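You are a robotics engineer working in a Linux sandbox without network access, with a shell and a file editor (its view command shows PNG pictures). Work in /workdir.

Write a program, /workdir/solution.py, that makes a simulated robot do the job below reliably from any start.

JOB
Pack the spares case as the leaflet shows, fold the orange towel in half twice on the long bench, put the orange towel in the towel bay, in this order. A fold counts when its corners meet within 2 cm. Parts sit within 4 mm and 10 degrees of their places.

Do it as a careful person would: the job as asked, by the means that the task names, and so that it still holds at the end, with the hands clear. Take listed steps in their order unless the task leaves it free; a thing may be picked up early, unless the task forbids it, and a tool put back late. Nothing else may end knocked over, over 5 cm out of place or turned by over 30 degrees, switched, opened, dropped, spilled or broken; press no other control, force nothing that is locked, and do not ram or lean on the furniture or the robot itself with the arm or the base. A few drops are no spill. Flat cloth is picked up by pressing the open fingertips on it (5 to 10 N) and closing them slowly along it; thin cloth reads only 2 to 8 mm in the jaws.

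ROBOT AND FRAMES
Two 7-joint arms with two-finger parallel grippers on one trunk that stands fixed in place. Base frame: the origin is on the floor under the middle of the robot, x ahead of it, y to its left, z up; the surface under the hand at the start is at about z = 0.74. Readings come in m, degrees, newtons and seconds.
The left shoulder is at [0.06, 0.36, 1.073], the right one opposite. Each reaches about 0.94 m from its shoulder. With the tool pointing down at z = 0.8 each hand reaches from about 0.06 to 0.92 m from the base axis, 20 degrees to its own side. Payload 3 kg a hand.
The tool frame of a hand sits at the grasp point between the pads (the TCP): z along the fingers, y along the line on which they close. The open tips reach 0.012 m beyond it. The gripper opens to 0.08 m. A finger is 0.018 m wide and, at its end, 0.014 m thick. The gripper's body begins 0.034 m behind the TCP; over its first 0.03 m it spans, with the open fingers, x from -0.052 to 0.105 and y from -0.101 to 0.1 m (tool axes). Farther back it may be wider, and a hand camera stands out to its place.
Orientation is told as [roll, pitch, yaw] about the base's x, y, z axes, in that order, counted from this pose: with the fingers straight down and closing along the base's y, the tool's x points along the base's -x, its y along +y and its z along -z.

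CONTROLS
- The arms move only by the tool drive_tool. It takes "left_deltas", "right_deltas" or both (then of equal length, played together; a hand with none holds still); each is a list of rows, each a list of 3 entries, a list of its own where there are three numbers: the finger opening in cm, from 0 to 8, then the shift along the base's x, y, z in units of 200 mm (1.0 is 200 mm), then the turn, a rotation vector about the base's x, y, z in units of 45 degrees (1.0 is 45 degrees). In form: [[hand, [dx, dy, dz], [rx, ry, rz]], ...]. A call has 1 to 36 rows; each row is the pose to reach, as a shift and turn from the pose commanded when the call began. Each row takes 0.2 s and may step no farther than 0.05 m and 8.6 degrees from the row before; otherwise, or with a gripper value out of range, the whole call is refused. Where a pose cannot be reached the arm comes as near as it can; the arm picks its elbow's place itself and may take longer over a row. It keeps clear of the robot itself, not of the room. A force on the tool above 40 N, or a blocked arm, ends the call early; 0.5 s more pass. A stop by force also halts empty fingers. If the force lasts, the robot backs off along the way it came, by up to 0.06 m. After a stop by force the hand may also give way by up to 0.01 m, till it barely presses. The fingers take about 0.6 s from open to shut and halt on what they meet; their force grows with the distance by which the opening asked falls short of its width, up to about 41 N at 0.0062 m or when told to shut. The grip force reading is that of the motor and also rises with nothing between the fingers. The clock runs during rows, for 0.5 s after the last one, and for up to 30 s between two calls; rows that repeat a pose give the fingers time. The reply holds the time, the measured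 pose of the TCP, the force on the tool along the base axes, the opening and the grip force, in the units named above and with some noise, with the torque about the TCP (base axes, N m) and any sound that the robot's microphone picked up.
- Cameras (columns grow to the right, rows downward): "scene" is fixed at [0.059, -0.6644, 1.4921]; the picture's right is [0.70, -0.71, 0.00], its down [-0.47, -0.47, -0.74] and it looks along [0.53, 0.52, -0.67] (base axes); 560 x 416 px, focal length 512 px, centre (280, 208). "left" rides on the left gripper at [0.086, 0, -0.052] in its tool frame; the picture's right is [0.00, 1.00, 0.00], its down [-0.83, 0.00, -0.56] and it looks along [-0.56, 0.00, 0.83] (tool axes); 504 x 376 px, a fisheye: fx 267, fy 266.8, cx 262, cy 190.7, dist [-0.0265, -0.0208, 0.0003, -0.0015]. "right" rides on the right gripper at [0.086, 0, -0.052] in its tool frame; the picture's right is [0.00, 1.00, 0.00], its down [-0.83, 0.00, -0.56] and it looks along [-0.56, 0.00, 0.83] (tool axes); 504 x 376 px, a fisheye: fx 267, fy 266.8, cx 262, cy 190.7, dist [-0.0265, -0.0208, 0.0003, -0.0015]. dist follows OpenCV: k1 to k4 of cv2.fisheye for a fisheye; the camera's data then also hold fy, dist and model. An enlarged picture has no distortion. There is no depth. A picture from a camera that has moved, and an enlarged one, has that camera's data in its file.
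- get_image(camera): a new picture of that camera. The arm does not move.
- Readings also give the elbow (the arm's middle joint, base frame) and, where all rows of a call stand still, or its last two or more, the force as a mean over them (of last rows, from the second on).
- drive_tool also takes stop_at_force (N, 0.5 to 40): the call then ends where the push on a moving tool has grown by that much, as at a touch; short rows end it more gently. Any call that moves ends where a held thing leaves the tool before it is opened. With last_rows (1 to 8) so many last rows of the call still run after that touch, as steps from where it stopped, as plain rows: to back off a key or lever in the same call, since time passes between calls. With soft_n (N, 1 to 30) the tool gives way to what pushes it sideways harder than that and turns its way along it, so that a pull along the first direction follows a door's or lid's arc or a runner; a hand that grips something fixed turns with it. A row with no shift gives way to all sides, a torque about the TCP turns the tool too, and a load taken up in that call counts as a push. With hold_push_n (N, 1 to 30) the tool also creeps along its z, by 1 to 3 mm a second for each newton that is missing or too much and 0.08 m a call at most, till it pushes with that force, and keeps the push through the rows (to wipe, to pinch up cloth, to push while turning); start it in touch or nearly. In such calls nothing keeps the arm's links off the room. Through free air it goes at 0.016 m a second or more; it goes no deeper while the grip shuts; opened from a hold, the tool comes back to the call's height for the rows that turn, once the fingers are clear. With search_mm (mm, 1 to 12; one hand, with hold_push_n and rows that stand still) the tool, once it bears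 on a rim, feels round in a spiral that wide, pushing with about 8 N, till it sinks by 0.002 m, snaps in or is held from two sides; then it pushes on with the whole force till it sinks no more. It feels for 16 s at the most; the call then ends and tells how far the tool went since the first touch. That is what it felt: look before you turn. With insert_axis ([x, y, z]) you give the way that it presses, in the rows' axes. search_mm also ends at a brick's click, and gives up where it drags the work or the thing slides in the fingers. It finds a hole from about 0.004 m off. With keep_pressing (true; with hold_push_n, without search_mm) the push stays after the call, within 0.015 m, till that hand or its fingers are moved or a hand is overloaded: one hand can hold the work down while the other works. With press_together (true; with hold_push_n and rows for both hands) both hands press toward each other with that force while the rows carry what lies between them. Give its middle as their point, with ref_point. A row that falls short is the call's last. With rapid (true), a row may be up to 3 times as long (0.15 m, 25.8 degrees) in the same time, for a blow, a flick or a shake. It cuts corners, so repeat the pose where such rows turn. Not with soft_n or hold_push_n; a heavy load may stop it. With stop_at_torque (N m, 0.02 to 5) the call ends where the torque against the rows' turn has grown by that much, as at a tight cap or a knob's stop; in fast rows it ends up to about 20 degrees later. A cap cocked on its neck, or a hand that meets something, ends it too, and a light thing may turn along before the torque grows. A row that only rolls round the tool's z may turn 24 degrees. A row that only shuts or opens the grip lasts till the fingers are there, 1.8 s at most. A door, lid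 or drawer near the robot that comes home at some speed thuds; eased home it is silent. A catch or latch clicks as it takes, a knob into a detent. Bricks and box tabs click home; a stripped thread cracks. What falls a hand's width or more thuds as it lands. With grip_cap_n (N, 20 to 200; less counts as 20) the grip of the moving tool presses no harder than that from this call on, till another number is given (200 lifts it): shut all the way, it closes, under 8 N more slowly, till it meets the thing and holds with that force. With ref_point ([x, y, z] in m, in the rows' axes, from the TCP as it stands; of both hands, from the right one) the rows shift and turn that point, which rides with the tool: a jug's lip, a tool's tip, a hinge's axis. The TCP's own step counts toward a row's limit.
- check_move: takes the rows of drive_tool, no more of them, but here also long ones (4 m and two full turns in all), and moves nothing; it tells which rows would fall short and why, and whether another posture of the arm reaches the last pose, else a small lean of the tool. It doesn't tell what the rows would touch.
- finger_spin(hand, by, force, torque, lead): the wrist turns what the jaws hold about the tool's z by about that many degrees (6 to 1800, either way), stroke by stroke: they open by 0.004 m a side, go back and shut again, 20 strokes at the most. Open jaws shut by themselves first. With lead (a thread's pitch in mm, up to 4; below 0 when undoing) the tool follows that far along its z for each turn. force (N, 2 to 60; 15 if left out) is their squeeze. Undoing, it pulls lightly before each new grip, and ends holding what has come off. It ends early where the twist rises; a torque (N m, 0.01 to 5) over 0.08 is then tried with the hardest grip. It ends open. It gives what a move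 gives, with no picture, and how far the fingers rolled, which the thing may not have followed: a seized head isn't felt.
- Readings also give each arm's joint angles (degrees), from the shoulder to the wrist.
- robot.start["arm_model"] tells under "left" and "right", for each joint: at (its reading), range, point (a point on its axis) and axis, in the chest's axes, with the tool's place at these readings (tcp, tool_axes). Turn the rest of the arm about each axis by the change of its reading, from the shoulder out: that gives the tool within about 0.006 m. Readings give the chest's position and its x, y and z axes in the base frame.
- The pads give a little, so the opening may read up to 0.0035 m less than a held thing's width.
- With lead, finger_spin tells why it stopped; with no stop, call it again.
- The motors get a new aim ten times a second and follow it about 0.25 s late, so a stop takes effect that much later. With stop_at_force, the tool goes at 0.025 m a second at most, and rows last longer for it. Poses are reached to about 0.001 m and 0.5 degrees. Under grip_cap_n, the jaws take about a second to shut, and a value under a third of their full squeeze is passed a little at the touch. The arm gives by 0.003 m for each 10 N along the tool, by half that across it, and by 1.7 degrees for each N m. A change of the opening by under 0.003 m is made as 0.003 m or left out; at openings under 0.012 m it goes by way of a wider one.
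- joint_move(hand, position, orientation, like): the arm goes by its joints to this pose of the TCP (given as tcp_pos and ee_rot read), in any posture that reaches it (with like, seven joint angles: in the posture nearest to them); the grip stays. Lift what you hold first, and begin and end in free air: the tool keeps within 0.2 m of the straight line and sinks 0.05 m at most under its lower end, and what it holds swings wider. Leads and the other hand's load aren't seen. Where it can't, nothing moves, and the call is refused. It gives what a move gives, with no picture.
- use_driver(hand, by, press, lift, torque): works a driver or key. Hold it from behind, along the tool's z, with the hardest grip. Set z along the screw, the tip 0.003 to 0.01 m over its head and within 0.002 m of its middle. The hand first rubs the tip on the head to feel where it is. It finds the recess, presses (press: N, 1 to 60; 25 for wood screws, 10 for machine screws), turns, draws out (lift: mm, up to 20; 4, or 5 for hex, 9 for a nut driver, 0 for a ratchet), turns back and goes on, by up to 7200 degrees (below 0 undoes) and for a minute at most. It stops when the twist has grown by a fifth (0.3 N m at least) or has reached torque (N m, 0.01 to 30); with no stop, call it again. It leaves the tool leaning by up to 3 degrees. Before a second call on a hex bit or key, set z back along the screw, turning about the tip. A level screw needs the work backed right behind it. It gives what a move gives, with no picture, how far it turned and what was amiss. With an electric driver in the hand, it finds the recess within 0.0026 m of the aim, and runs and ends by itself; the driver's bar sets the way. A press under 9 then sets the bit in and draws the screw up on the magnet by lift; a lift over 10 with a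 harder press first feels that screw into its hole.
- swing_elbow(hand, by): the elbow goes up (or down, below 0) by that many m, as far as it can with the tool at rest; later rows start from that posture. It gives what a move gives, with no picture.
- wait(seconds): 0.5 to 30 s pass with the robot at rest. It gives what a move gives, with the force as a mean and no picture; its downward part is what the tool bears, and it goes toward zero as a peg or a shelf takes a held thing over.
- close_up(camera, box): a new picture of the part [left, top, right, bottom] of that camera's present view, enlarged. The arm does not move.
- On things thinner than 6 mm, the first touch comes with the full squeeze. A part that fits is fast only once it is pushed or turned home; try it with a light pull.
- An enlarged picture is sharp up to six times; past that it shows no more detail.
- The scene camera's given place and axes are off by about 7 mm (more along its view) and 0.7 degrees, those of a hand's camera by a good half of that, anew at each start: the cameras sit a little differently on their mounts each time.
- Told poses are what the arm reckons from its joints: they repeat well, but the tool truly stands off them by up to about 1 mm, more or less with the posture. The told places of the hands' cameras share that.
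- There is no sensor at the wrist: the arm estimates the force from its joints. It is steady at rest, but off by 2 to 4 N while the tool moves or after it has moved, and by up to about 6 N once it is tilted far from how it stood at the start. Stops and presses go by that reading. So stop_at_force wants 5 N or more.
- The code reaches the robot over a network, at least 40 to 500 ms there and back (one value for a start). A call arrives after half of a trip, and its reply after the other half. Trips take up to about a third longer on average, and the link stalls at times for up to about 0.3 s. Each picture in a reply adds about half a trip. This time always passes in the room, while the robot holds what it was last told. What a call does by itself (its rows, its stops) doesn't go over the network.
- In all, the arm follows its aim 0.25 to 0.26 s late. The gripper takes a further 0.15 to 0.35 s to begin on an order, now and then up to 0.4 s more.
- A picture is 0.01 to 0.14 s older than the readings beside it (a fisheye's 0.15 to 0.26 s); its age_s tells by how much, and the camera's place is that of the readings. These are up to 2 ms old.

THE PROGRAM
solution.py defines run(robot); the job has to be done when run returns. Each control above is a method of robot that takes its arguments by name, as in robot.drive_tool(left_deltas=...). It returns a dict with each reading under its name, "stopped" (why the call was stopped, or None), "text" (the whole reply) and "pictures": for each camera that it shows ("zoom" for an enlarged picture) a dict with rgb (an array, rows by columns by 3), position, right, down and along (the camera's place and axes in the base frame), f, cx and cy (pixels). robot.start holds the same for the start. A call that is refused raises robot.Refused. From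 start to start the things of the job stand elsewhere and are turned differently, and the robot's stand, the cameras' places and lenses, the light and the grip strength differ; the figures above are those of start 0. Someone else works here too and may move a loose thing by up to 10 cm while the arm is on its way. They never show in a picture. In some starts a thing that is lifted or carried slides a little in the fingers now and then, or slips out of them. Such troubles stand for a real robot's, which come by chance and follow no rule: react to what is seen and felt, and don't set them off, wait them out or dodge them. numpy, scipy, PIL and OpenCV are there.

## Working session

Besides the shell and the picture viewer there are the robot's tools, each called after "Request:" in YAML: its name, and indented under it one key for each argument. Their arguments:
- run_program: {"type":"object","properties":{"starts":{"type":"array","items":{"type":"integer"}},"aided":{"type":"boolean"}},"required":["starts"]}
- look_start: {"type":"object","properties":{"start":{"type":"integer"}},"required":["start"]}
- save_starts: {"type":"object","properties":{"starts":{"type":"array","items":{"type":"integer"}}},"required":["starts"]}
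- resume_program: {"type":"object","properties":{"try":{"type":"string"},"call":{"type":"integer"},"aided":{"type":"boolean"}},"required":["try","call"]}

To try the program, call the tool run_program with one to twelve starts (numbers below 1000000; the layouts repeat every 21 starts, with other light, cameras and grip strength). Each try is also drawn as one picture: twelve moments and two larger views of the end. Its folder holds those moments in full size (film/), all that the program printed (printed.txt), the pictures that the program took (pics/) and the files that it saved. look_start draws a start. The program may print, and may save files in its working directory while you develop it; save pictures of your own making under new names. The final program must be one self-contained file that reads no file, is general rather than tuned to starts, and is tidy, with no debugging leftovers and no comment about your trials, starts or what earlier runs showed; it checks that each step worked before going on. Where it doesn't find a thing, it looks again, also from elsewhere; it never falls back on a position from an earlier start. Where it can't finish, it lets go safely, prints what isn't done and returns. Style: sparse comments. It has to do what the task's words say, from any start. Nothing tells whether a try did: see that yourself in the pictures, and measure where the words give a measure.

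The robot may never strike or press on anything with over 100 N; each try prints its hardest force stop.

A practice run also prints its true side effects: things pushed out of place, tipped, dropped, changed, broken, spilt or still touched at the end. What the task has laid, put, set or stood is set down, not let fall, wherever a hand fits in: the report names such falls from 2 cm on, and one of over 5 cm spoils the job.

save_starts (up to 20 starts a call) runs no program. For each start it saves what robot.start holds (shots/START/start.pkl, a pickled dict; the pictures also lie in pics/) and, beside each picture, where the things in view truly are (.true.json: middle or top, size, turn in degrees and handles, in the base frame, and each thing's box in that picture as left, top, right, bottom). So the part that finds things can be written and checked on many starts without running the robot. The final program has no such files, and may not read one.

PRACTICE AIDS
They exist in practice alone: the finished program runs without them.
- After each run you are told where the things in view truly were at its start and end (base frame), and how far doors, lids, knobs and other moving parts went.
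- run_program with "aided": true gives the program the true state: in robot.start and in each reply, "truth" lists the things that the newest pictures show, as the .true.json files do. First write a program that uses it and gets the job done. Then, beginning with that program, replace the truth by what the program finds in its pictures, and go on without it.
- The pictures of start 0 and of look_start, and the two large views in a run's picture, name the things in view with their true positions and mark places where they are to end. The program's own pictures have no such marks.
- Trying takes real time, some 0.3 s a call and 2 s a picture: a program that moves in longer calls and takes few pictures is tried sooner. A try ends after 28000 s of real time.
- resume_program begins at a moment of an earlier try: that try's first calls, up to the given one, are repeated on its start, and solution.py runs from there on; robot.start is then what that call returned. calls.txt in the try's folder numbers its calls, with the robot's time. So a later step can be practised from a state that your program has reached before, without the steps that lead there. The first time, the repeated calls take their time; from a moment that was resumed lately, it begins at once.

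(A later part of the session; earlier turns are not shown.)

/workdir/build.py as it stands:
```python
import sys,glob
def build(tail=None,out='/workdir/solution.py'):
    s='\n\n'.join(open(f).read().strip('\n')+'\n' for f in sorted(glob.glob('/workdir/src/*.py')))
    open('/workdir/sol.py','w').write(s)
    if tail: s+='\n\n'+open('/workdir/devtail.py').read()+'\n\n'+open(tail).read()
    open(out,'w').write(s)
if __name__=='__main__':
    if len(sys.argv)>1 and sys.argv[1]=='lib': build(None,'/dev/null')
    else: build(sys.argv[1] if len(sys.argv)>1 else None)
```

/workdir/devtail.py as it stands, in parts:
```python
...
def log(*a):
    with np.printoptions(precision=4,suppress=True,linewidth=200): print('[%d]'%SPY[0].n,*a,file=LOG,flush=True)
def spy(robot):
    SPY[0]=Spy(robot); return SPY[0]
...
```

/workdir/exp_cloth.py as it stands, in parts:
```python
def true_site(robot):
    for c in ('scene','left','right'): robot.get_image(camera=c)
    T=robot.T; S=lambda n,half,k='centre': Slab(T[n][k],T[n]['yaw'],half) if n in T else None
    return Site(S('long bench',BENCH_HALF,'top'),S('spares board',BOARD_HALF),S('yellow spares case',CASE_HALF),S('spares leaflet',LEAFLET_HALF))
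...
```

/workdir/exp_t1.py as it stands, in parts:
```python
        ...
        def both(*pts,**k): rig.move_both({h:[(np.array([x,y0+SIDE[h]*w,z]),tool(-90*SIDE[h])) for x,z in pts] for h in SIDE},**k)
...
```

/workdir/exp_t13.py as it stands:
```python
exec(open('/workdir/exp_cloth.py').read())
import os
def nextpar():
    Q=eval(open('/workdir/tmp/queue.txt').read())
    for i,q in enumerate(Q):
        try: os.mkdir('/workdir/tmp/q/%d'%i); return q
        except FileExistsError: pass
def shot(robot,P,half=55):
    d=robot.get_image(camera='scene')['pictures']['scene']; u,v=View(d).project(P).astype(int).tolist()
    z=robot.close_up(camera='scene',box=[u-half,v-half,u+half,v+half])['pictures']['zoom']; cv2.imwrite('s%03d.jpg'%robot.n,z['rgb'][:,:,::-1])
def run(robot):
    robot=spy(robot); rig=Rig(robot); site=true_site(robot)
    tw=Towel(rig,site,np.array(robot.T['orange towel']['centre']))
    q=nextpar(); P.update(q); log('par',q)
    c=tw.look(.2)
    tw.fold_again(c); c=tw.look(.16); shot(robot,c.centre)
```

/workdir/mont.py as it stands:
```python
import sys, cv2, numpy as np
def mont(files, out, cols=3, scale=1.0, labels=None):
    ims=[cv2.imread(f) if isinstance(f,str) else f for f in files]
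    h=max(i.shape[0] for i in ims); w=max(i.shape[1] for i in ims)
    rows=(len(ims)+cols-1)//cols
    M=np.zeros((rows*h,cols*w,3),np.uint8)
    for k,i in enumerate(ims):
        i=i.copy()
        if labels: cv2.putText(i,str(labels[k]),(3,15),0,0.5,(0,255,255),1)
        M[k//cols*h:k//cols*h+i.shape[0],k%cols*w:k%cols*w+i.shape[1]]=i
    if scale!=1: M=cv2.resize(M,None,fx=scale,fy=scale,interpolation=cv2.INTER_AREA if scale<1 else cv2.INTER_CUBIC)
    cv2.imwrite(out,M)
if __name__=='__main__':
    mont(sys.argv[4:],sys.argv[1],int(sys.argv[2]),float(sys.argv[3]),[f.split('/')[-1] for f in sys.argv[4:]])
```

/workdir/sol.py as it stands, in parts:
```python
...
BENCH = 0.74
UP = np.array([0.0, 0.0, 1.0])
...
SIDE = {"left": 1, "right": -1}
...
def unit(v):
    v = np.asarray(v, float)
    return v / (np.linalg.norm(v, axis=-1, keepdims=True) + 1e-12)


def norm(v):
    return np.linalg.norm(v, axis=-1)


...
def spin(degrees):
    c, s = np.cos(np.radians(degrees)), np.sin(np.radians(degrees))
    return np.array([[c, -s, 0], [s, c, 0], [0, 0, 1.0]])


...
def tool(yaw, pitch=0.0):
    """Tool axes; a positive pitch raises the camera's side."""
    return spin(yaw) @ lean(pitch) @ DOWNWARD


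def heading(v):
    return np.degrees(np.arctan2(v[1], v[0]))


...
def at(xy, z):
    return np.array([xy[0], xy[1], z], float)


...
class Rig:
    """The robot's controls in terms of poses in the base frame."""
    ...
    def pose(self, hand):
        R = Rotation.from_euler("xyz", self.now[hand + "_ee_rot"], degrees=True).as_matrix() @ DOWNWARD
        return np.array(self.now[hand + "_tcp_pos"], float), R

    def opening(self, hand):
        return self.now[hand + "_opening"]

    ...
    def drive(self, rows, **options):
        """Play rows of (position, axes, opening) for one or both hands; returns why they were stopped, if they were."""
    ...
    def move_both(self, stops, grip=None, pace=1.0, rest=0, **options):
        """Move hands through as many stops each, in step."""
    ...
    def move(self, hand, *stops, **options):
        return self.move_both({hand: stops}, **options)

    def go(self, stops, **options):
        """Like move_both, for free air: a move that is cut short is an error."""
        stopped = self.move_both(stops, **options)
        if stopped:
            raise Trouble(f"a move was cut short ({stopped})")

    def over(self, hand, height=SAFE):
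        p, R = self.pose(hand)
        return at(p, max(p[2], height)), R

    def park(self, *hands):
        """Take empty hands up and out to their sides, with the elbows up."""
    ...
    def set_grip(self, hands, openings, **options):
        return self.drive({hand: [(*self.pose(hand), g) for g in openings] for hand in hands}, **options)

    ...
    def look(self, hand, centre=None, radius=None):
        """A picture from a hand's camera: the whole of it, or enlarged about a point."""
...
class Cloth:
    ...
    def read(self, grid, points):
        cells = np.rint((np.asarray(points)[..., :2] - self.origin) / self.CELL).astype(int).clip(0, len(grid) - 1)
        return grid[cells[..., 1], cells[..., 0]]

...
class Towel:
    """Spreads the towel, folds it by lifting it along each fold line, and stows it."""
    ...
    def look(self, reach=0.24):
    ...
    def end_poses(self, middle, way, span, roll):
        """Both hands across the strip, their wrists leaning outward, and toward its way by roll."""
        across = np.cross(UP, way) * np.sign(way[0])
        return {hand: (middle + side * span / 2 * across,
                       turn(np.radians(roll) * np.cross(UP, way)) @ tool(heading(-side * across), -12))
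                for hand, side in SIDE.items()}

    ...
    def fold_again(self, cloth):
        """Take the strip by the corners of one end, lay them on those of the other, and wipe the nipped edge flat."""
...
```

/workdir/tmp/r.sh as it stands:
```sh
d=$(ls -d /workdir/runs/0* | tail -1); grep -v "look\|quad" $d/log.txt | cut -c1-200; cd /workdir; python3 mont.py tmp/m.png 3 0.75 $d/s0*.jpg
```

Request:
resume_program:
  try: "029_start7"
  call: 58
  aided: true

```text
start 7: the program ran to its end; ended at 184 s after 30 calls; force stops 0; side effects: none; picture: runs/032_start7/film.png
truly, at the start (base frame, m): yellow spares case middle [0.571, -0.421, 0.755], turned -117.0 degrees; green grease pot middle [0.684, 0.308, 0.761], turned -99.0 degrees; orange seal pot middle [0.506, 0.265, 0.768], turned -94.0 degrees; blue line spool middle [0.422, 0.157, 0.761], turned 94.0 degrees; teal defog bottle middle [0.619, 0.189, 0.782], turned -141.0 degrees; marker beacon middle [0.703, 0.179, 0.779], turned -102.0 degrees; black valve stopper middle [0.46, 0.306, 0.763], turned -53.0 degrees; brass valve insert middle [0.567, 0.159, 0.76], turned -150.0 degrees; pink mouthpiece middle [0.479, 0.177, 0.767], turned -74.0 degrees; purple torch battery middle [0.644, 0.259, 0.78], turned 147.0 degrees; inflator nipple middle [0.528, 0.328, 0.761], turned -59.0 degrees; orange towel middle [0.635, -0.009, 0.758], its own corners [[0.614, -0.065, 0.743], [0.534, -0.005, 0.755], [0.586, 0.084, 0.752], [0.774, -0.081, 0.743]], 41% lying open; long bench top [0.749, -0.59, 0.74], turned -90.0 degrees; towel bay top [0.645, -0.457, 0.745], turned -117.0 degrees; spares board middle [0.556, 0.223, 0.748], turned -94.0 degrees
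truly, at the end (base frame, m): yellow spares case middle [0.571, -0.421, 0.755], turned -117.0 degrees; green grease pot middle [0.684, 0.308, 0.761], turned -99.0 degrees; orange seal pot middle [0.506, 0.265, 0.768], turned -94.0 degrees; blue line spool middle [0.422, 0.157, 0.761], turned 94.0 degrees; teal defog bottle middle [0.619, 0.189, 0.782], turned -141.0 degrees; marker beacon middle [0.703, 0.179, 0.779], turned -102.0 degrees; black valve stopper middle [0.46, 0.306, 0.763], turned -53.0 degrees; brass valve insert middle [0.567, 0.159, 0.76], turned -150.0 degrees; pink mouthpiece middle [0.479, 0.177, 0.767], turned -74.0 degrees; purple torch battery middle [0.644, 0.259, 0.78], turned 147.0 degrees; inflator nipple middle [0.528, 0.328, 0.761], turned -59.0 degrees; orange towel middle [0.558, -0.009, 0.746], its own corners [[0.432, -0.094, 0.751], [0.701, -0.049, 0.748], [0.7, -0.043, 0.743], [0.44, -0.098, 0.749]], 52% lying open; long bench top [0.749, -0.59, 0.74], turned -90.0 degrees; towel bay top [0.645, -0.457, 0.745], turned -117.0 degrees; spares board middle [0.556, 0.223, 0.748], turned -94.0 degrees; spares leaflet middle [0.961, -0.053, 0.873], turned -78.0 degrees
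```

```bash
cd /workdir; python3 tmp/fc.py 031 032; tail -n 9 runs/031*/drive.txt | cut -c1-420; python3 mont.py tmp/m.png 2 0.7 runs/03[12]*/s0*.jpg
```

```text
1_start7 again True (2 69 5) (9 62 9) (31 60 13) (25 56 27) MAX 30  True [0.0109, 0.0071]  {'inset': 0.012}
2_start7 gain False (-285 63 3) (-285 69 8) (-19 68 9) (-12 62 11) MAX 272  False [0.0503, 0.0507]  {'inset': 0.02, 'short': 0.05, 'low': 0.038}
17 164.5 [('l', 13, [0.6415, 0.054, 0.7575], [-9.8, -11.8, -77.2], [3.9, 0.8, 9.1], 0.0109, 25.2, [3.1, 50.0, 24.1, 98.8, -5.2, 36.1, -54.5]), ('r', 13, [0.6578, -0.0297, 0.7574], [9.8, -12.2, 98.7], [1.3, 1.2, 7.3], 0.0078, 18.0, [8.5, 54.9, 21.5, 86.3, -4.5, 47.8, -74.2])] {'hold_push_n': 9}  
18 165.7 [('l', 3, [0.6399, 0.0535, 0.7776], [-10.6, -11.9, -76.9], [0.0, -0.8, -1.5], 0.0109, 26.4, [0.7, 48.1, 26.7, 99.8, -6.3, 38.1, -53.3]), ('r', 3, [0.6544, -0.0303, 0.775], [10.4, -11.4, 98.6], [-1.6, 0.2, -1.9], 0.0071, 15.5, [8.6, 52.5, 21.5, 87.5, -4.6, 49.7, -73.3])] {}  
19 167.6 [('l', 7, [0.4432, 0.0179, 0.7828], [-10.5, -11.9, -77.0], [1.1, 0.9, -0.7], 0.0109, 25.4, [3.5, 31.6, 32.6, 134.6, -2.0, 17.1, -44.2]), ('r', 7, [0.4605, -0.0695, 0.7824], [10.4, -12.1, 98.6], [-1.4, 1.4, 0.6], 0.0071, 15.4, [1.7, 29.4, 29.1, 133.6, 2.2, 26.3, -73.4])] {}  
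20 170.8 [('l', 13, [0.3664, 0.002, 0.7818], [-9.9, -11.9, -76.9], [1.2, -0.7, -0.5], 0.0598, 0.1, [8.5, 27.8, 34.3, 144.1, -0.8, 9.1, -37.9]), ('r', 13, [0.383, -0.0845, 0.7817], [10.0, -11.9, 99.0], [-1.4, 3.0, -1.3], 0.0602, 0.1, [-0.9, 23.1, 34.8, 147.7, 5.9, 17.7, -73.5])] {}  
21 172.5 [('l', 2, [0.3661, 0.0016, 0.8409], [-10.3, -11.6, -77.3], [-1.8, 0.3, -0.2], 0.0598, 0.0, [-2.4, 18.3, 47.0, 145.7, 5.7, 18.0, -41.1]), ('r', 2, [0.3827, -0.085, 0.8415], [10.4, -11.5, 98.9], [-3.4, 0.6, -2.1], 0.0602, 0.0, [-8.4, 11.5, 44.3, 148.8, 14.7, 28.1, -77.6])] {}  
22 175.8 [('l', 13, [0.4705, 0.4998, 1.0298], [0.1, 0.0, -24.8], [-1.3, -0.1, -0.1], 0.0598, 0.0, [-49.0, -19.3, 29.4, 143.1, 11.5, 54.3, -52.5])] {}  
23 178.9 [('r', 9, [0.4445, -0.0841, 0.9813], [-2.9, 8.0, 72.9], [-2.9, 1.6, 0.1], 0.0799, 0.0, [-14.4, -5.3, 51.8, 135.9, -3.6, 52.3, -33.6])] {}  
25 181.4 [('r', 9, [0.4039, -0.0229, 0.9816], [-7.5, 9.3, 24.7], [-3.8, 1.3, -1.6], 0.0799, 0.0, [-10.8, 2.3, 56.7, 128.9, -6.4, 61.3, 24.4])] {}  
27 183.2 [('r', 6, [0.4968, -0.0135, 0.9595], [1.3, 28.5, 30.9], [-2.1, 0.3, -0.2], 0.0799, 0.1, [-2.5, 34.6, 47.6, 97.1, -16.4, 87.3, 20.3])] {}  
```

```bash
cd /workdir && tail -n 12 runs/032*/drive.txt | head -8 | sed -E 's/, \[[-0-9., ]{30,}\]\)/)/g' | cut -c1-300
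```

```text
14 157.0 [('l', 15, [0.6514, 0.0563, 0.785], [-10.2, -11.5, -76.9], [1.0, 0.3, -1.6], 0.05, 0.1), ('r', 15, [0.6681, -0.0301, 0.7839], [10.3, -11.4, 98.7], [-2.6, 2.0, -1.1], 0.05, 0.0)] {}  
15 158.9 [('l', 3, [0.6519, 0.0564, 0.7601], [-10.1, -11.5, -77.0], [1.1, -0.2, 0.6], 0.05, 0.0)] {'stop_at_force': 6} stopped in row 3 (left hand): the force on the tool changed by as much as was asked; the commanded pose now lies on the row's line, as far along as the tool got 
16 160.9 [('r', 3, [0.6689, -0.0295, 0.7609], [10.1, -11.4, 98.8], [-3.6, 3.3, 0.9], 0.05, 0.1)] {'stop_at_force': 6} stopped in row 3 (right hand): the force on the tool changed by as much as was asked; the commanded pose now lies on the row's line, as far along as the tool got 
17 165.3 [('l', 13, [0.632, 0.0517, 0.7573], [-10.4, -11.8, -77.0], [-0.8, 1.6, 6.9], 0.0126, 24.5), ('r', 13, [0.6493, -0.0318, 0.7578], [9.9, -12.1, 98.5], [-0.2, 0.1, 8.6], 0.0088, 27.0)] {'hold_push_n': 9}  
18 166.5 [('l', 3, [0.6315, 0.0518, 0.779], [-10.3, -11.8, -77.0], [-0.1, -0.1, -1.9], 0.0119, 21.7), ('r', 3, [0.6471, -0.0321, 0.7764], [10.6, -11.9, 98.8], [-2.7, 2.0, -0.9], 0.0054, 26.9)] {}  
19 167.3 [('l', 1, [0.6523, 0.0565, 0.7707], [-10.2, -11.8, -77.0], [-1.0, -1.1, -0.9], 0.0119, 22.1), ('r', 1, [0.6682, -0.0291, 0.7705], [10.4, -11.7, 98.4], [-1.9, 2.0, -1.2], 0.0054, 27.2)] {}  
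20 170.6 [('l', 6, [0.6515, 0.0568, 0.7704], [-10.3, -11.8, -77.0], [0.2, 0.2, -0.8], 0.0503, 0.1), ('r', 6, [0.6681, -0.0301, 0.7699], [10.4, -11.6, 98.7], [-1.7, 0.9, -1.6], 0.0507, 0.1)] {}  
21 171.9 [('l', 3, [0.6521, 0.057, 0.9001], [-10.0, -11.9, -77.5], [-0.8, 1.1, -0.9], 0.0503, 0.0), ('r', 3, [0.6683, -0.0301, 0.8997], [10.4, -11.6, 98.7], [-3.0, 0.0, -1.5], 0.0507, 0.0)] {}  
```

View /workdir/tmp/m.png

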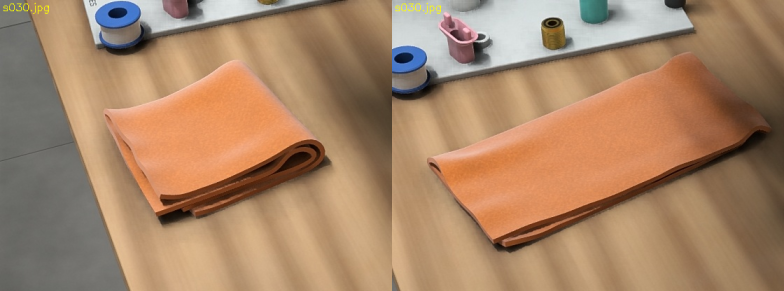

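```bash
cd /workdir && python3 - <<'E'
s=open('exp_t13.py').read()
s=s.replace("""    tw.fold_again(c); c=tw.look(.16); shot(robot,c.centre)""","""    d=rig.drive; k=[0]
    def d2(rows,**o):
        r=d(rows,**o)
        if 'hold_push_n' in o or k[0]:
            k[0]+=1
            if k[0] in(1,3,4): shot(robot,c.centre+.03*UP); C=np.array(robot.T['orange towel']['own_corners']); log(k[0],(C*1000).round().tolist(),rig.pose('right')[0])
        return r
    rig.drive=d2
    tw.fold_again(c); rig.drive=d; c2=tw.look(.16); shot(robot,c.centre+.03*UP)""")
open('exp_t13.py','w').write(s)
E
rm -rf tmp/q/*; echo "[dict(r0=0,w=.04,inset=.032,short=.07),dict(r0=0,w=.05,inset=.035,short=.075)]" > tmp/queue.txt; python3 build.py exp_t13.py
```

```text
(no output)
```

Request:
resume_program:
  try: "029_start7"
  call: 58
  aided: true

```text
start 7: the program ran to its end; ended at 182 s after 36 calls; force stops 0; side effects: none; picture: runs/033_start7/film.png
truly, at the start (base frame, m): yellow spares case middle [0.571, -0.421, 0.755], turned -117.0 degrees; green grease pot middle [0.684, 0.308, 0.761], turned -99.0 degrees; orange seal pot middle [0.506, 0.265, 0.768], turned -94.0 degrees; blue line spool middle [0.422, 0.157, 0.761], turned 94.0 degrees; teal defog bottle middle [0.619, 0.189, 0.782], turned -141.0 degrees; marker beacon middle [0.703, 0.179, 0.779], turned -102.0 degrees; black valve stopper middle [0.46, 0.306, 0.763], turned -53.0 degrees; brass valve insert middle [0.567, 0.159, 0.76], turned -150.0 degrees; pink mouthpiece middle [0.479, 0.177, 0.767], turned -74.0 degrees; purple torch battery middle [0.644, 0.259, 0.78], turned 147.0 degrees; inflator nipple middle [0.528, 0.328, 0.761], turned -59.0 degrees; orange towel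 middle [0.635, -0.009, 0.758], its own corners [[0.614, -0.065, 0.743], [0.534, -0.005, 0.755], [0.586, 0.084, 0.752], [0.774, -0.081, 0.743]], 41% lying open; long bench top [0.749, -0.59, 0.74], turned -90.0 degrees; towel bay top [0.645, -0.457, 0.745], turned -117.0 degrees; spares board middle [0.556, 0.223, 0.748], turned -94.0 degrees
truly, at the end (base frame, m): yellow spares case middle [0.571, -0.421, 0.755], turned -117.0 degrees; green grease pot middle [0.684, 0.308, 0.761], turned -99.0 degrees; orange seal pot middle [0.506, 0.265, 0.768], turned -94.0 degrees; blue line spool middle [0.422, 0.157, 0.761], turned 94.0 degrees; teal defog bottle middle [0.619, 0.189, 0.782], turned -141.0 degrees; marker beacon middle [0.703, 0.179, 0.779], turned -102.0 degrees; black valve stopper middle [0.46, 0.306, 0.763], turned -53.0 degrees; brass valve insert middle [0.567, 0.159, 0.76], turned -150.0 degrees; pink mouthpiece middle [0.479, 0.177, 0.767], turned -74.0 degrees; purple torch battery middle [0.644, 0.259, 0.78], turned 147.0 degrees; inflator nipple middle [0.528, 0.328, 0.761], turned -59.0 degrees; orange towel middle [0.561, -0.007, 0.746], its own corners [[0.437, -0.094, 0.751], [0.69, -0.048, 0.743], [0.71, -0.033, 0.743], [0.445, -0.098, 0.749]], 51% lying open; long bench top [0.749, -0.59, 0.74], turned -90.0 degrees; towel bay top [0.645, -0.457, 0.745], turned -117.0 degrees; spares board middle [0.556, 0.223, 0.748], turned -94.0 degrees; spares leaflet middle [0.961, -0.053, 0.873], turned -78.0 degrees
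```

Request:
resume_program:
  try: "029_start7"
  call: 58
  aided: true

```text
start 7: the program ran to its end; ended at 184 s after 36 calls; force stops 0; side effects: none; picture: runs/034_start7/film.png
truly, at the start (base frame, m): yellow spares case middle [0.571, -0.421, 0.755], turned -117.0 degrees; green grease pot middle [0.684, 0.308, 0.761], turned -99.0 degrees; orange seal pot middle [0.506, 0.265, 0.768], turned -94.0 degrees; blue line spool middle [0.422, 0.157, 0.761], turned 94.0 degrees; teal defog bottle middle [0.619, 0.189, 0.782], turned -141.0 degrees; marker beacon middle [0.703, 0.179, 0.779], turned -102.0 degrees; black valve stopper middle [0.46, 0.306, 0.763], turned -53.0 degrees; brass valve insert middle [0.567, 0.159, 0.76], turned -150.0 degrees; pink mouthpiece middle [0.479, 0.177, 0.767], turned -74.0 degrees; purple torch battery middle [0.644, 0.259, 0.78], turned 147.0 degrees; inflator nipple middle [0.528, 0.328, 0.761], turned -59.0 degrees; orange towel middle [0.635, -0.009, 0.758], its own corners [[0.614, -0.065, 0.743], [0.534, -0.005, 0.755], [0.586, 0.084, 0.752], [0.774, -0.081, 0.743]], 41% lying open; long bench top [0.749, -0.59, 0.74], turned -90.0 degrees; towel bay top [0.645, -0.457, 0.745], turned -117.0 degrees; spares board middle [0.556, 0.223, 0.748], turned -94.0 degrees
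truly, at the end (base frame, m): yellow spares case middle [0.571, -0.421, 0.755], turned -117.0 degrees; green grease pot middle [0.684, 0.308, 0.761], turned -99.0 degrees; orange seal pot middle [0.506, 0.265, 0.768], turned -94.0 degrees; blue line spool middle [0.422, 0.157, 0.761], turned 94.0 degrees; teal defog bottle middle [0.619, 0.189, 0.782], turned -141.0 degrees; marker beacon middle [0.703, 0.179, 0.779], turned -102.0 degrees; black valve stopper middle [0.46, 0.306, 0.763], turned -53.0 degrees; brass valve insert middle [0.567, 0.159, 0.76], turned -150.0 degrees; pink mouthpiece middle [0.479, 0.177, 0.767], turned -74.0 degrees; purple torch battery middle [0.644, 0.259, 0.78], turned 147.0 degrees; inflator nipple middle [0.528, 0.328, 0.761], turned -59.0 degrees; orange towel middle [0.559, -0.008, 0.746], its own corners [[0.436, -0.095, 0.751], [0.701, -0.046, 0.748], [0.708, -0.029, 0.743], [0.444, -0.1, 0.749]], 51% lying open; long bench top [0.749, -0.59, 0.74], turned -90.0 degrees; towel bay top [0.645, -0.457, 0.745], turned -117.0 degrees; spares board middle [0.556, 0.223, 0.748], turned -94.0 degrees; spares leaflet middle [0.961, -0.053, 0.873], turned -78.0 degrees
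```

```bash
cd /workdir; python3 tmp/fc.py 033 034; grep -h "\] [134] " runs/03[34]*/log.txt; python3 mont.py tmp/m.png 4 0.6 runs/03[34]*/s0*.jpg
```

```text
3_start7 gain False (-274 65 3) (-297 54 3) (-24 69 9) (-17 63 11) MAX 279  False [0.0405, 0.0398]  {'r0': 0, 'w': 0.04, 'inset': 0.032, 'short': 0.07}
4_start7 gain False (-295 50 3) (-285 66 8) (-23 70 9) (-16 64 11) MAX 279  False [0.0496, 0.0496]  {'r0': 0, 'w': 0.05, 'inset': 0.035, 'short': 0.075}
[19] 1 [[431.0, -95.0, 751.0], [663.0, -50.0, 748.0], [674.0, -44.0, 742.0], [440.0, -99.0, 748.0]] [ 0.6446 -0.0327  0.7599]
[23] 3 [[437.0, -93.0, 751.0], [674.0, -46.0, 744.0], [699.0, -31.0, 743.0], [445.0, -98.0, 749.0]] [ 0.6572 -0.0316  0.7701]
[26] 4 [[437.0, -94.0, 751.0], [690.0, -48.0, 743.0], [710.0, -32.0, 743.0], [445.0, -98.0, 749.0]] [ 0.6573 -0.0323  0.7695]
[19] 1 [[431.0, -96.0, 751.0], [655.0, -51.0, 750.0], [665.0, -47.0, 742.0], [439.0, -100.0, 748.0]] [ 0.637  -0.0345  0.7597]
[23] 3 [[436.0, -95.0, 751.0], [673.0, -48.0, 748.0], [700.0, -23.0, 743.0], [444.0, -100.0, 749.0]] [ 0.654  -0.0329  0.7701]
[26] 4 [[436.0, -95.0, 751.0], [701.0, -46.0, 748.0], [708.0, -29.0, 743.0], [444.0, -100.0, 749.0]] [ 0.6538 -0.0333  0.7699]
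```

View /workdir/tmp/m.png

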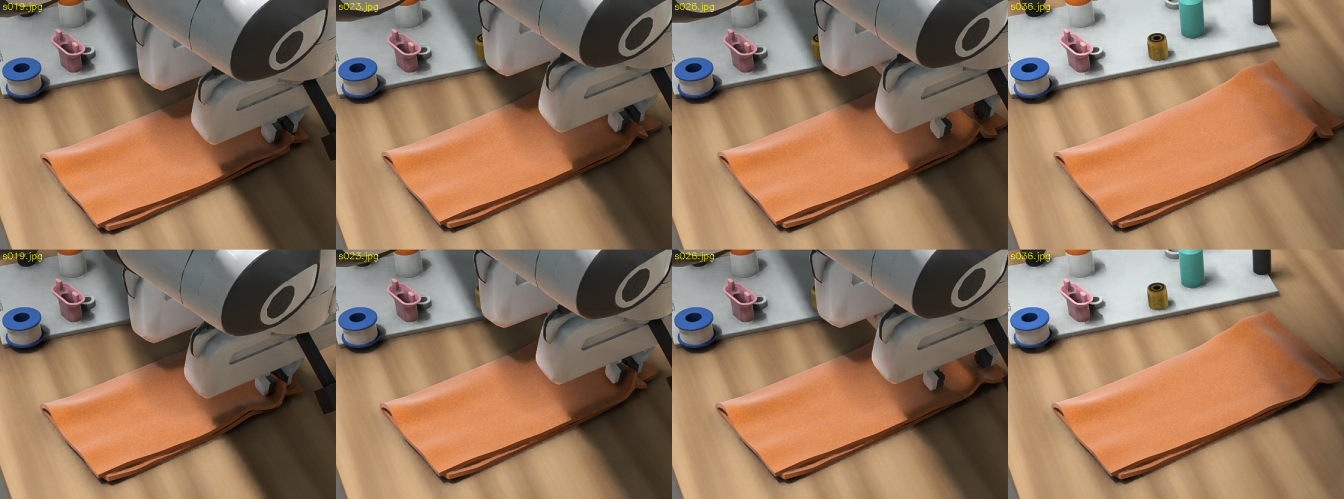

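```bash
cd /workdir && for r in 033 034; do grep -A1 "hold_push" runs/$r*/drive.txt | sed -E 's/, \[[-0-9., ]{30,}\]\)/)/g' | cut -c1-300; done; grep -h "" runs/02[2-8]*/log.txt | grep -i "par\|None \[" | cut -c1-160 | head -30
```

```text
17 164.0 [('l', 11, [0.6291, 0.0505, 0.7598], [0.5, -11.9, -79.3], [5.2, 0.6, 9.6], 0.0088, 26.8), ('r', 11, [0.6446, -0.0327, 0.7599], [-0.2, -11.9, 101.0], [2.5, 1.5, 10.0], 0.0048, 26.8)] {'hold_push_n': 9}  
20 165.3 [('l', 3, [0.626, 0.05, 0.7784], [-0.3, -12.0, -79.1], [-0.8, -0.1, -0.9], 0.0088, 26.8), ('r', 3, [0.6411, -0.0341, 0.778], [0.5, -11.8, 100.4], [-2.1, 2.6, -2.1], 0.0048, 27.2)] {}  
17 164.8 [('l', 13, [0.6202, 0.0499, 0.7591], [0.5, -12.1, -79.2], [4.2, 2.2, 8.2], 0.0088, 27.4), ('r', 13, [0.637, -0.0345, 0.7597], [-0.5, -12.1, 101.0], [1.1, 2.3, 9.1], 0.0048, 26.7)] {'hold_push_n': 9}  
20 166.1 [('l', 3, [0.6177, 0.0498, 0.7791], [-0.5, -11.8, -79.0], [-0.1, 0.7, -1.2], 0.0088, 26.5), ('r', 3, [0.6344, -0.0352, 0.778], [0.3, -11.9, 100.9], [-1.2, 1.0, -1.8], 0.0048, 26.9)] {}  
[18] None [0.0086, 0.01]
[18] None [0.0046, 0.0062]
[18] None [0.0073, 0.0116]
```

```bash
cd /workdir && rm -rf tmp/q/*; echo "[dict(r0=-7,w=.064,inset=.027,short=.085,wipe=.1),dict(r0=-9,w=.056,inset=.024,short=.075,wipe=.09,side=.03)]" > tmp/queue.txt; python3 build.py exp_t13.py
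```

```text
(no output)
```

Request:
resume_program:
  try: "029_start7"
  call: 58
  aided: true

```text
start 7: the program ran to its end; ended at 186 s after 36 calls; force stops 0; side effects: none; picture: runs/035_start7/film.png
truly, at the start (base frame, m): yellow spares case middle [0.571, -0.421, 0.755], turned -117.0 degrees; green grease pot middle [0.684, 0.308, 0.761], turned -99.0 degrees; orange seal pot middle [0.506, 0.265, 0.768], turned -94.0 degrees; blue line spool middle [0.422, 0.157, 0.761], turned 94.0 degrees; teal defog bottle middle [0.619, 0.189, 0.782], turned -141.0 degrees; marker beacon middle [0.703, 0.179, 0.779], turned -102.0 degrees; black valve stopper middle [0.46, 0.306, 0.763], turned -53.0 degrees; brass valve insert middle [0.567, 0.159, 0.76], turned -150.0 degrees; pink mouthpiece middle [0.479, 0.177, 0.767], turned -74.0 degrees; purple torch battery middle [0.644, 0.259, 0.78], turned 147.0 degrees; inflator nipple middle [0.528, 0.328, 0.761], turned -59.0 degrees; orange towel middle [0.635, -0.009, 0.758], its own corners [[0.614, -0.065, 0.743], [0.534, -0.005, 0.755], [0.586, 0.084, 0.752], [0.774, -0.081, 0.743]], 41% lying open; long bench top [0.749, -0.59, 0.74], turned -90.0 degrees; towel bay top [0.645, -0.457, 0.745], turned -117.0 degrees; spares board middle [0.556, 0.223, 0.748], turned -94.0 degrees
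truly, at the end (base frame, m): yellow spares case middle [0.571, -0.421, 0.755], turned -117.0 degrees; green grease pot middle [0.684, 0.308, 0.761], turned -99.0 degrees; orange seal pot middle [0.506, 0.265, 0.768], turned -94.0 degrees; blue line spool middle [0.422, 0.157, 0.761], turned 94.0 degrees; teal defog bottle middle [0.619, 0.189, 0.782], turned -141.0 degrees; marker beacon middle [0.703, 0.179, 0.779], turned -102.0 degrees; black valve stopper middle [0.46, 0.306, 0.763], turned -53.0 degrees; brass valve insert middle [0.567, 0.159, 0.76], turned -150.0 degrees; pink mouthpiece middle [0.479, 0.177, 0.767], turned -74.0 degrees; purple torch battery middle [0.644, 0.259, 0.78], turned 147.0 degrees; inflator nipple middle [0.528, 0.328, 0.761], turned -59.0 degrees; orange towel middle [0.432, -0.028, 0.752], its own corners [[0.354, -0.078, 0.751], [0.355, -0.076, 0.768], [0.375, -0.08, 0.763], [0.36, -0.085, 0.748]], 28% lying open; long bench top [0.749, -0.59, 0.74], turned -90.0 degrees; towel bay top [0.645, -0.457, 0.745], turned -117.0 degrees; spares board middle [0.556, 0.223, 0.748], turned -94.0 degrees
```

Request:
resume_program:
  try: "029_start7"
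  call: 58
  aided: true

```text
start 7: the program ran to its end; ended at 189 s after 40 calls; force stops 1, the hardest at 40 N; side effects: none; picture: runs/036_start7/film.png
truly, at the start (base frame, m): yellow spares case middle [0.571, -0.421, 0.755], turned -117.0 degrees; green grease pot middle [0.684, 0.308, 0.761], turned -99.0 degrees; orange seal pot middle [0.506, 0.265, 0.768], turned -94.0 degrees; blue line spool middle [0.422, 0.157, 0.761], turned 94.0 degrees; teal defog bottle middle [0.619, 0.189, 0.782], turned -141.0 degrees; marker beacon middle [0.703, 0.179, 0.779], turned -102.0 degrees; black valve stopper middle [0.46, 0.306, 0.763], turned -53.0 degrees; brass valve insert middle [0.567, 0.159, 0.76], turned -150.0 degrees; pink mouthpiece middle [0.479, 0.177, 0.767], turned -74.0 degrees; purple torch battery middle [0.644, 0.259, 0.78], turned 147.0 degrees; inflator nipple middle [0.528, 0.328, 0.761], turned -59.0 degrees; orange towel middle [0.635, -0.009, 0.758], its own corners [[0.614, -0.065, 0.743], [0.534, -0.005, 0.755], [0.586, 0.084, 0.752], [0.774, -0.081, 0.743]], 41% lying open; long bench top [0.749, -0.59, 0.74], turned -90.0 degrees; towel bay top [0.645, -0.457, 0.745], turned -117.0 degrees; spares board middle [0.556, 0.223, 0.748], turned -94.0 degrees
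truly, at the end (base frame, m): yellow spares case middle [0.571, -0.421, 0.755], turned -117.0 degrees; green grease pot middle [0.684, 0.308, 0.761], turned -99.0 degrees; orange seal pot middle [0.506, 0.265, 0.768], turned -94.0 degrees; blue line spool middle [0.422, 0.157, 0.761], turned 94.0 degrees; teal defog bottle middle [0.619, 0.189, 0.782], turned -141.0 degrees; marker beacon middle [0.703, 0.179, 0.779], turned -102.0 degrees; black valve stopper middle [0.46, 0.306, 0.763], turned -53.0 degrees; brass valve insert middle [0.567, 0.159, 0.76], turned -150.0 degrees; pink mouthpiece middle [0.479, 0.177, 0.767], turned -74.0 degrees; purple torch battery middle [0.644, 0.259, 0.78], turned 147.0 degrees; inflator nipple middle [0.528, 0.328, 0.761], turned -59.0 degrees; orange towel middle [0.436, -0.031, 0.752], its own corners [[0.385, -0.111, 0.75], [0.392, -0.109, 0.768], [0.409, -0.102, 0.77], [0.394, -0.114, 0.747]], 28% lying open; long bench top [0.749, -0.59, 0.74], turned -90.0 degrees; towel bay top [0.645, -0.457, 0.745], turned -117.0 degrees; spares board middle [0.556, 0.223, 0.748], turned -94.0 degrees
```

```bash
cd /workdir; python3 tmp/fc.py 035 036; grep -h "\] [134] " runs/03[56]*/log.txt; python3 mont.py tmp/m.png 4 0.6 runs/03[56]*/s0*.jpg; for r in 035 036; do grep -A1 "hold_push" runs/$r*/drive.txt | sed -E 's/, \[[-0-9., ]{30,}\]\)/)/g' | cut -c1-300; done
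```

```text
5_start7 again True (56 40 8) (61 32 11) (40 38 23) (59 30 28) MAX 21  True [0.0088, 0.0078]  {'r0': -7, 'w': 0.064, 'inset': 0.027, 'short': 0.085, 'wipe': 0.1}
6_start7 again True (28 75 7) (36 70 10) (29 70 28) (11 66 30) MAX 25  True [0.0082, 0.0065]  {'r0': -9, 'w': 0.056, 'inset': 0.024, 'short': 0.075, 'wipe': 0.09, 'side': 0.03}
[19] 1 [[426.0, -96.0, 751.0], [643.0, -54.0, 754.0], [654.0, -45.0, 741.0], [435.0, -100.0, 748.0]] [ 0.6368 -0.0338  0.7578]
[23] 3 [[426.0, -96.0, 751.0], [507.0, -82.0, 778.0], [515.0, -71.0, 762.0], [435.0, -100.0, 748.0]] [ 0.4999 -0.0617  0.7825]
[26] 4 [[354.0, -78.0, 751.0], [381.0, -63.0, 790.0], [441.0, -86.0, 760.0], [361.0, -85.0, 749.0]] [ 0.4123 -0.0795  0.7814]
[21] 1 [[420.0, -94.0, 751.0], [648.0, -52.0, 754.0], [646.0, -50.0, 742.0], [429.0, -99.0, 748.0]] [ 0.6421 -0.0329  0.7586]
[25] 3 [[420.0, -95.0, 751.0], [494.0, -80.0, 777.0], [493.0, -78.0, 765.0], [429.0, -99.0, 749.0]] [ 0.4886 -0.0606  0.7821]
[28] 4 [[385.0, -111.0, 750.0], [392.0, -109.0, 768.0], [409.0, -102.0, 771.0], [394.0, -114.0, 747.0]] [ 0.4111 -0.0759  0.7818]
17 164.9 [('l', 15, [0.6205, 0.0484, 0.758], [-7.2, -12.1, -77.6], [2.8, 2.2, 9.2], 0.0102, 26.7), ('r', 15, [0.6368, -0.0338, 0.7578], [6.8, -11.9, 99.5], [1.0, 2.0, 11.3], 0.0082, 26.6)] {'hold_push_n': 9}  
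20 166.3 [('l', 3, [0.618, 0.0485, 0.7781], [-7.1, -11.7, -77.6], [0.2, 0.8, -1.8], 0.0088, 22.7), ('r', 3, [0.6335, -0.0348, 0.7764], [7.6, -12.1, 99.3], [-1.3, 1.6, -1.8], 0.0078, 24.8)] {}  
19 167.1 [('l', 14, [0.6275, 0.048, 0.7577], [-9.3, -12.4, -77.1], [-1.3, 10.1, 8.2], 0.0095, 26.2), ('r', 14, [0.6421, -0.0329, 0.7586], [8.6, -12.5, 99.1], [0.8, -7.3, 8.4], 0.0068, 26.7)] {'hold_push_n': 9}  
22 168.4 [('l', 3, [0.6269, 0.0485, 0.7775], [-9.4, -12.1, -77.3], [-1.4, 9.2, -2.9], 0.0082, 22.3), ('r', 3, [0.6405, -0.0332, 0.7788], [9.7, -11.8, 98.6], [-0.5, -8.7, -0.3], 0.0065, 26.6)] {}  
```

View /workdir/tmp/m.png

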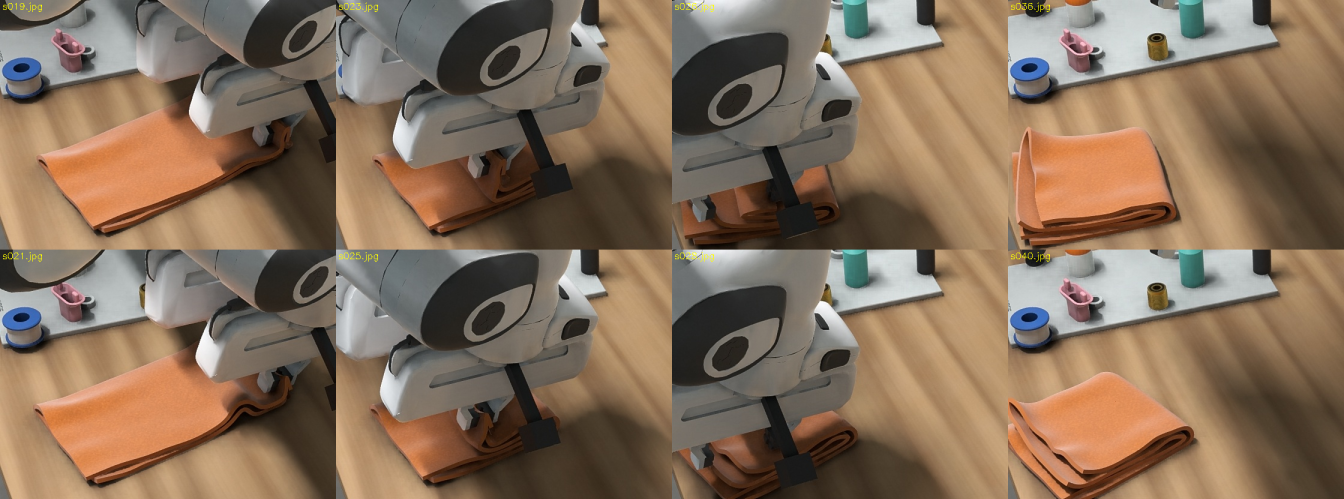

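```bash
cd /workdir
tail -n 3 runs/031_start7/calls.txt; head -n 2 runs/031_start7/calls.txt; grep -h "pinch\|None \[" runs/01[7-9]*/log.txt runs/02[0-2]*/log.txt | cut -c1-170 | tail -n 22
```

```text
86 183.3 s close_up
87 185.2 s get_image
88 185.3 s close_up
1 1.4 s drive_tool
2 1.4 s close_up
[95] pinch {'left': [0.589, -0.019, 0.758], 'right': [0.637, -0.262, 0.758]} True [0.0052, 0.0042]
[124] pinch {'left': [0.511, -0.082, 0.758], 'right': [0.69, -0.255, 0.758]} True [0.004, 0.0042]
[14] pinch {'right': [0.685, -0.202, 0.758]} True [0.008]
[34] pinch {'left': [0.599, -0.056, 0.758]} True [0.0032]
[49] pinch {'left': [0.374, -0.106, 0.758]} True [0.0044]
[65] pinch {'left': [0.662, -0.085, 0.758], 'right': [0.575, -0.163, 0.758]} True [0.0042, 0.0046]
[91] pinch {'left': [0.292, -0.207, 0.758]} True [0.0066]
[107] pinch {'left': [0.598, -0.085, 0.758], 'right': [0.401, -0.21, 0.758]} True [0.004, 0.004]
[124] pinch {'left': [0.464, -0.024, 0.758], 'right': [0.501, -0.269, 0.758]} True [0.004, 0.0044]
    return (self.pinch(plan[0], width, thickness, 5 + 2 * layers)
  File "solution.py", line 967, in pinch
[14] pinch {'right': [0.739, -0.056, 0.758]} True [0.0048]
[29] pinch {'left': [0.381, -0.005, 0.758], 'right': [0.55, -0.167, 0.758]} True [0.0048, 0.0044]
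[46] pinch {'left': [0.556, 0.062, 0.758], 'right': [0.557, -0.176, 0.758]} True [0.0054, 0.0041]
[63] pinch {'left': [0.621, 0.004, 0.758], 'right': [0.556, -0.087, 0.758]} True [0.0088, 0.0082]
[78] pinch {'right': [0.574, 0.002, 0.758]} True [0.0177]
[15] pinch {'left': [0.662, -0.045, 0.758]} True [0.0084]
[31] pinch {'left': [0.54, 0.041, 0.758], 'right': [0.594, -0.063, 0.758]} True [0.0059, 0.0041]
[48] pinch {'left': [0.66, -0.028, 0.758], 'right': [0.428, -0.059, 0.758]} True [0.0059, 0.0057]
[65] pinch {'left': [0.556, 0.126, 0.758], 'right': [0.553, -0.113, 0.758]} True [0.0054, 0.0051]
[82] pinch {'left': [0.603, 0.046, 0.758], 'right': [0.527, -0.031, 0.758]} True [0.0086, 0.0078]
[97] pinch {'right': [0.532, 0.014, 0.758]} True [0.0192]
```

```bash
cd /workdir && cat > exp_t14.py <<'E'
exec(open('/workdir/exp_t13.py').read())
def run(robot):
    robot=spy(robot); rig=Rig(robot); robot.get_image(camera='scene'); rig.park('left')
    def st(tag):
        C=np.array(robot.T['orange towel']['own_corners']); C=C[np.argsort(C[:,2])]; Q=(C-o)@spin(heading(way))*1000; D=norm(C[:,None,:2]-C[:,:2]).max()
        log(tag,' '.join('(%d %d %d)'%tuple(q) for q in Q),round(D*1000))
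    way=unit([-.9816,-.1909,0]); side=np.cross(UP,way)
    C=np.array(robot.T['orange towel']['own_corners']); o=at(C[C[:,2].argmin()],BENCH); st('before')
    mid=o-.07*side-.07*way
    for d,name in ((way,'end'),(side,'side')):
        R=tool(heading(-d)); e=mid+.07*d; z=.0135*UP
        rig.go({'right':[rig.over('right'),(at(e+.06*d,.85),R),(e+.06*d+z,R)]},grip=.07)
        for k in (.02,.012,.004,-.006):
            rig.move('right',(e+k*d+z,R),pace=.2); rig.move('right',(e+.045*d+z,R),pace=.5); shot(robot,mid+.02*UP); st((name,k))
E
python3 build.py exp_t14.py
```

```text
(no output)
```

Request:
resume_program:
  try: "031_start7"
  call: 79
  aided: true

```text
start 7: the program ran to its end; ended at 209 s after 39 calls; force stops 0; side effects: none; picture: runs/037_start7/film.png
truly, at the start (base frame, m): yellow spares case middle [0.571, -0.421, 0.755], turned -117.0 degrees; green grease pot middle [0.684, 0.308, 0.761], turned -99.0 degrees; orange seal pot middle [0.506, 0.265, 0.768], turned -94.0 degrees; blue line spool middle [0.422, 0.157, 0.761], turned 94.0 degrees; teal defog bottle middle [0.619, 0.189, 0.782], turned -141.0 degrees; marker beacon middle [0.703, 0.179, 0.779], turned -102.0 degrees; black valve stopper middle [0.46, 0.306, 0.763], turned -53.0 degrees; brass valve insert middle [0.567, 0.159, 0.76], turned -150.0 degrees; pink mouthpiece middle [0.479, 0.177, 0.767], turned -74.0 degrees; purple torch battery middle [0.644, 0.259, 0.78], turned 147.0 degrees; inflator nipple middle [0.528, 0.328, 0.761], turned -59.0 degrees; orange towel middle [0.635, -0.009, 0.758], its own corners [[0.614, -0.065, 0.743], [0.534, -0.005, 0.755], [0.586, 0.084, 0.752], [0.774, -0.081, 0.743]], 41% lying open; long bench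 top [0.749, -0.59, 0.74], turned -90.0 degrees; towel bay top [0.645, -0.457, 0.745], turned -117.0 degrees; spares board middle [0.556, 0.223, 0.748], turned -94.0 degrees
truly, at the end (base frame, m): yellow spares case middle [0.571, -0.421, 0.755], turned -117.0 degrees; green grease pot middle [0.684, 0.308, 0.761], turned -99.0 degrees; orange seal pot middle [0.506, 0.265, 0.768], turned -94.0 degrees; blue line spool middle [0.422, 0.157, 0.761], turned 94.0 degrees; marker beacon middle [0.703, 0.179, 0.779], turned -102.0 degrees; black valve stopper middle [0.46, 0.306, 0.763], turned -53.0 degrees; pink mouthpiece middle [0.479, 0.177, 0.767], turned -74.0 degrees; orange towel middle [0.479, -0.009, 0.753], its own corners [[0.434, -0.079, 0.748], [0.415, -0.079, 0.752], [0.422, -0.078, 0.76], [0.441, -0.083, 0.745]], 27% lying open; long bench top [0.749, -0.59, 0.74], turned -90.0 degrees; towel bay top [0.645, -0.457, 0.745], turned -117.0 degrees; spares board middle [0.556, 0.223, 0.748], turned -94.0 degrees
```

```bash
cd /workdir && sh tmp/r.sh;  python3 mont.py tmp/m.png 4 0.6 runs/037*/s0*.jpg
```

```text
[5] before (0 0 5) (6 -6 9) (28 -8 13) (22 -12 27) 30
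[10] ('end', 0.02) (-4 0 5) (1 -5 9) (19 -9 15) (13 -11 26) 27
[14] ('end', 0.012) (-13 0 5) (-6 -5 9) (11 -10 15) (4 -11 26) 27
[18] ('end', 0.004) (-18 0 6) (-12 -6 9) (6 -10 13) (-1 -10 24) 26
[22] ('end', -0.006) (-26 -1 6) (-20 -7 8) (-2 -12 12) (-9 -12 20) 27
[27] ('side', 0.02) (-26 -1 6) (-20 -7 8) (-2 -12 12) (-9 -12 20) 27
[31] ('side', 0.012) (-26 -1 5) (-20 -7 8) (-2 -12 12) (-9 -12 20) 27
[35] ('side', 0.004) (-26 -5 5) (-20 -11 8) (-1 -14 12) (-8 -14 20) 26
[39] ('side', -0.006) (-26 -15 5) (-20 -20 8) (-1 -24 12) (-8 -23 20) 26
```

View /workdir/tmp/m.png

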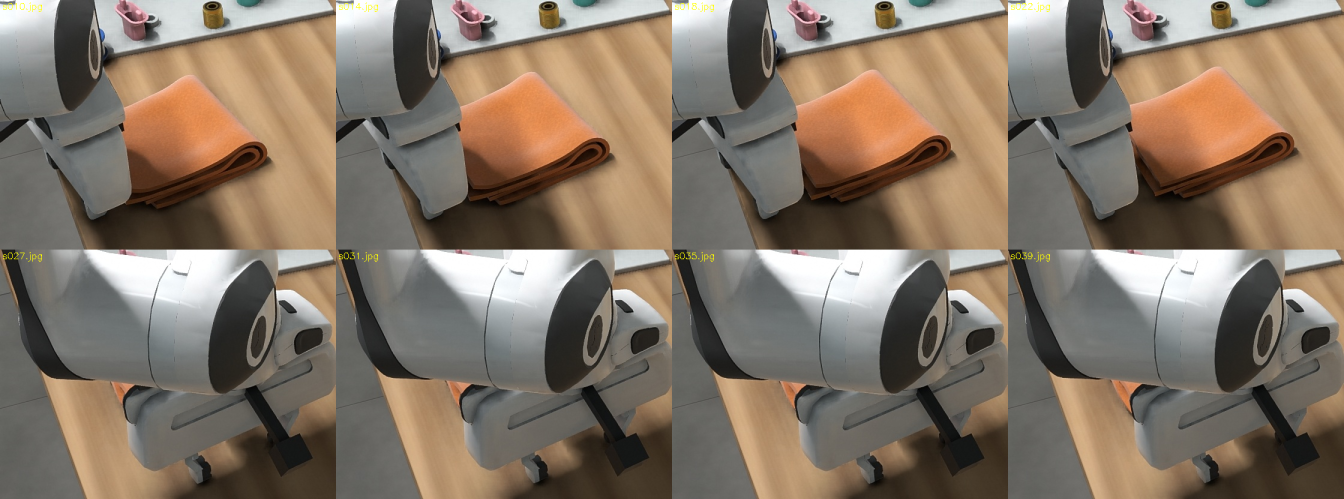

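```bash
cd /workdir && cat > exp_t15.py <<'E'
exec(open('/workdir/exp_t13.py').read())
def run(robot):
    robot=spy(robot); rig=Rig(robot); site=true_site(robot); tw=Towel(rig,site,None)
    def cs():
        robot.get_image(camera='scene'); C=np.array(robot.T['orange towel']['own_corners']); return C[np.argsort(C[:,0])]
    Q=eval(open('/workdir/tmp/queue.txt').read())
    for ell,w,press,roll,comp in Q:
        C=cs(); way=unit((C[:2].mean(0)-C[2:].mean(0))*[1,1,0]); side=np.cross(UP,way)
        near=at(C[2:].mean(0),BENCH)-.066*side-.004*way
        poses=tw.end_poses(near+(ell-w/2)*way+.018*UP,way,.09,roll)
        if rig.pose('left')[0][2]>.85: rig.go({h:[rig.over(h),(at(p,.9),R)] for h,(p,R) in poses.items()},grip=w)
        rig.go({h:[(at(p,.785),R),(at(p,.768),R)] for h,(p,R) in poses.items()},grip=w)
        rig.move_both({h:[(at(p,.760),R)] for h,(p,R) in poses.items()},pace=.1)
        G=np.r_[[w]*5,np.arange(w,.016,-.006),[0]*4]; S=np.minimum(w-np.r_[w,w,G[:-2]],w-.012)/2*comp
        rig.drive({h:[(rig.pose(h)[0]+s*way,R,g) for g,s in zip(G,S)] for h,(_,R) in poses.items()},hold_push_n=press)
        o1=[rig.opening(h) for h in SIDE]; z=rig.pose('right')[0][2]; C1=cs(); p0={h:rig.pose(h)[0] for h in SIDE}
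        rig.move_both({h:[(p0[h]+.06*UP+.03*way,R)] for h,(_,R) in poses.items()},grip=0,rest=2); C2=cs(); o2=[rig.opening(h) for h in SIDE]
        a=C[2:][np.argsort(C[2:,2])]
        log((ell,w,press,roll,comp),o1,o2,z,'lower-upper',round((a[0]-a[1])@way*1000),'drag',round((C1[:2].mean(0)-C[:2].mean(0))@way*1000),'z',np.sort(C2[2:,2]),'x',round(near[0],3))
        rig.move_both({h:[(at(p-.002*way,.766),R)] for h,(p,R) in poses.items()},pace=.4)
        rig.set_grip(SIDE,[.015,.03,w,w]); rig.move_both({h:[(at(p,.80),R)] for h,(p,R) in poses.items()},rest=3)
E
echo "[(e,w,p,r,1) for p,r in((9,-10),(16,-8)) for e,w in((.03,.045),(.035,.05),(.04,.05),(.045,.055),(.05,.06),(.037,.06))]" > tmp/queue.txt; python3 build.py exp_t15.py
```

```text
(no output)
```

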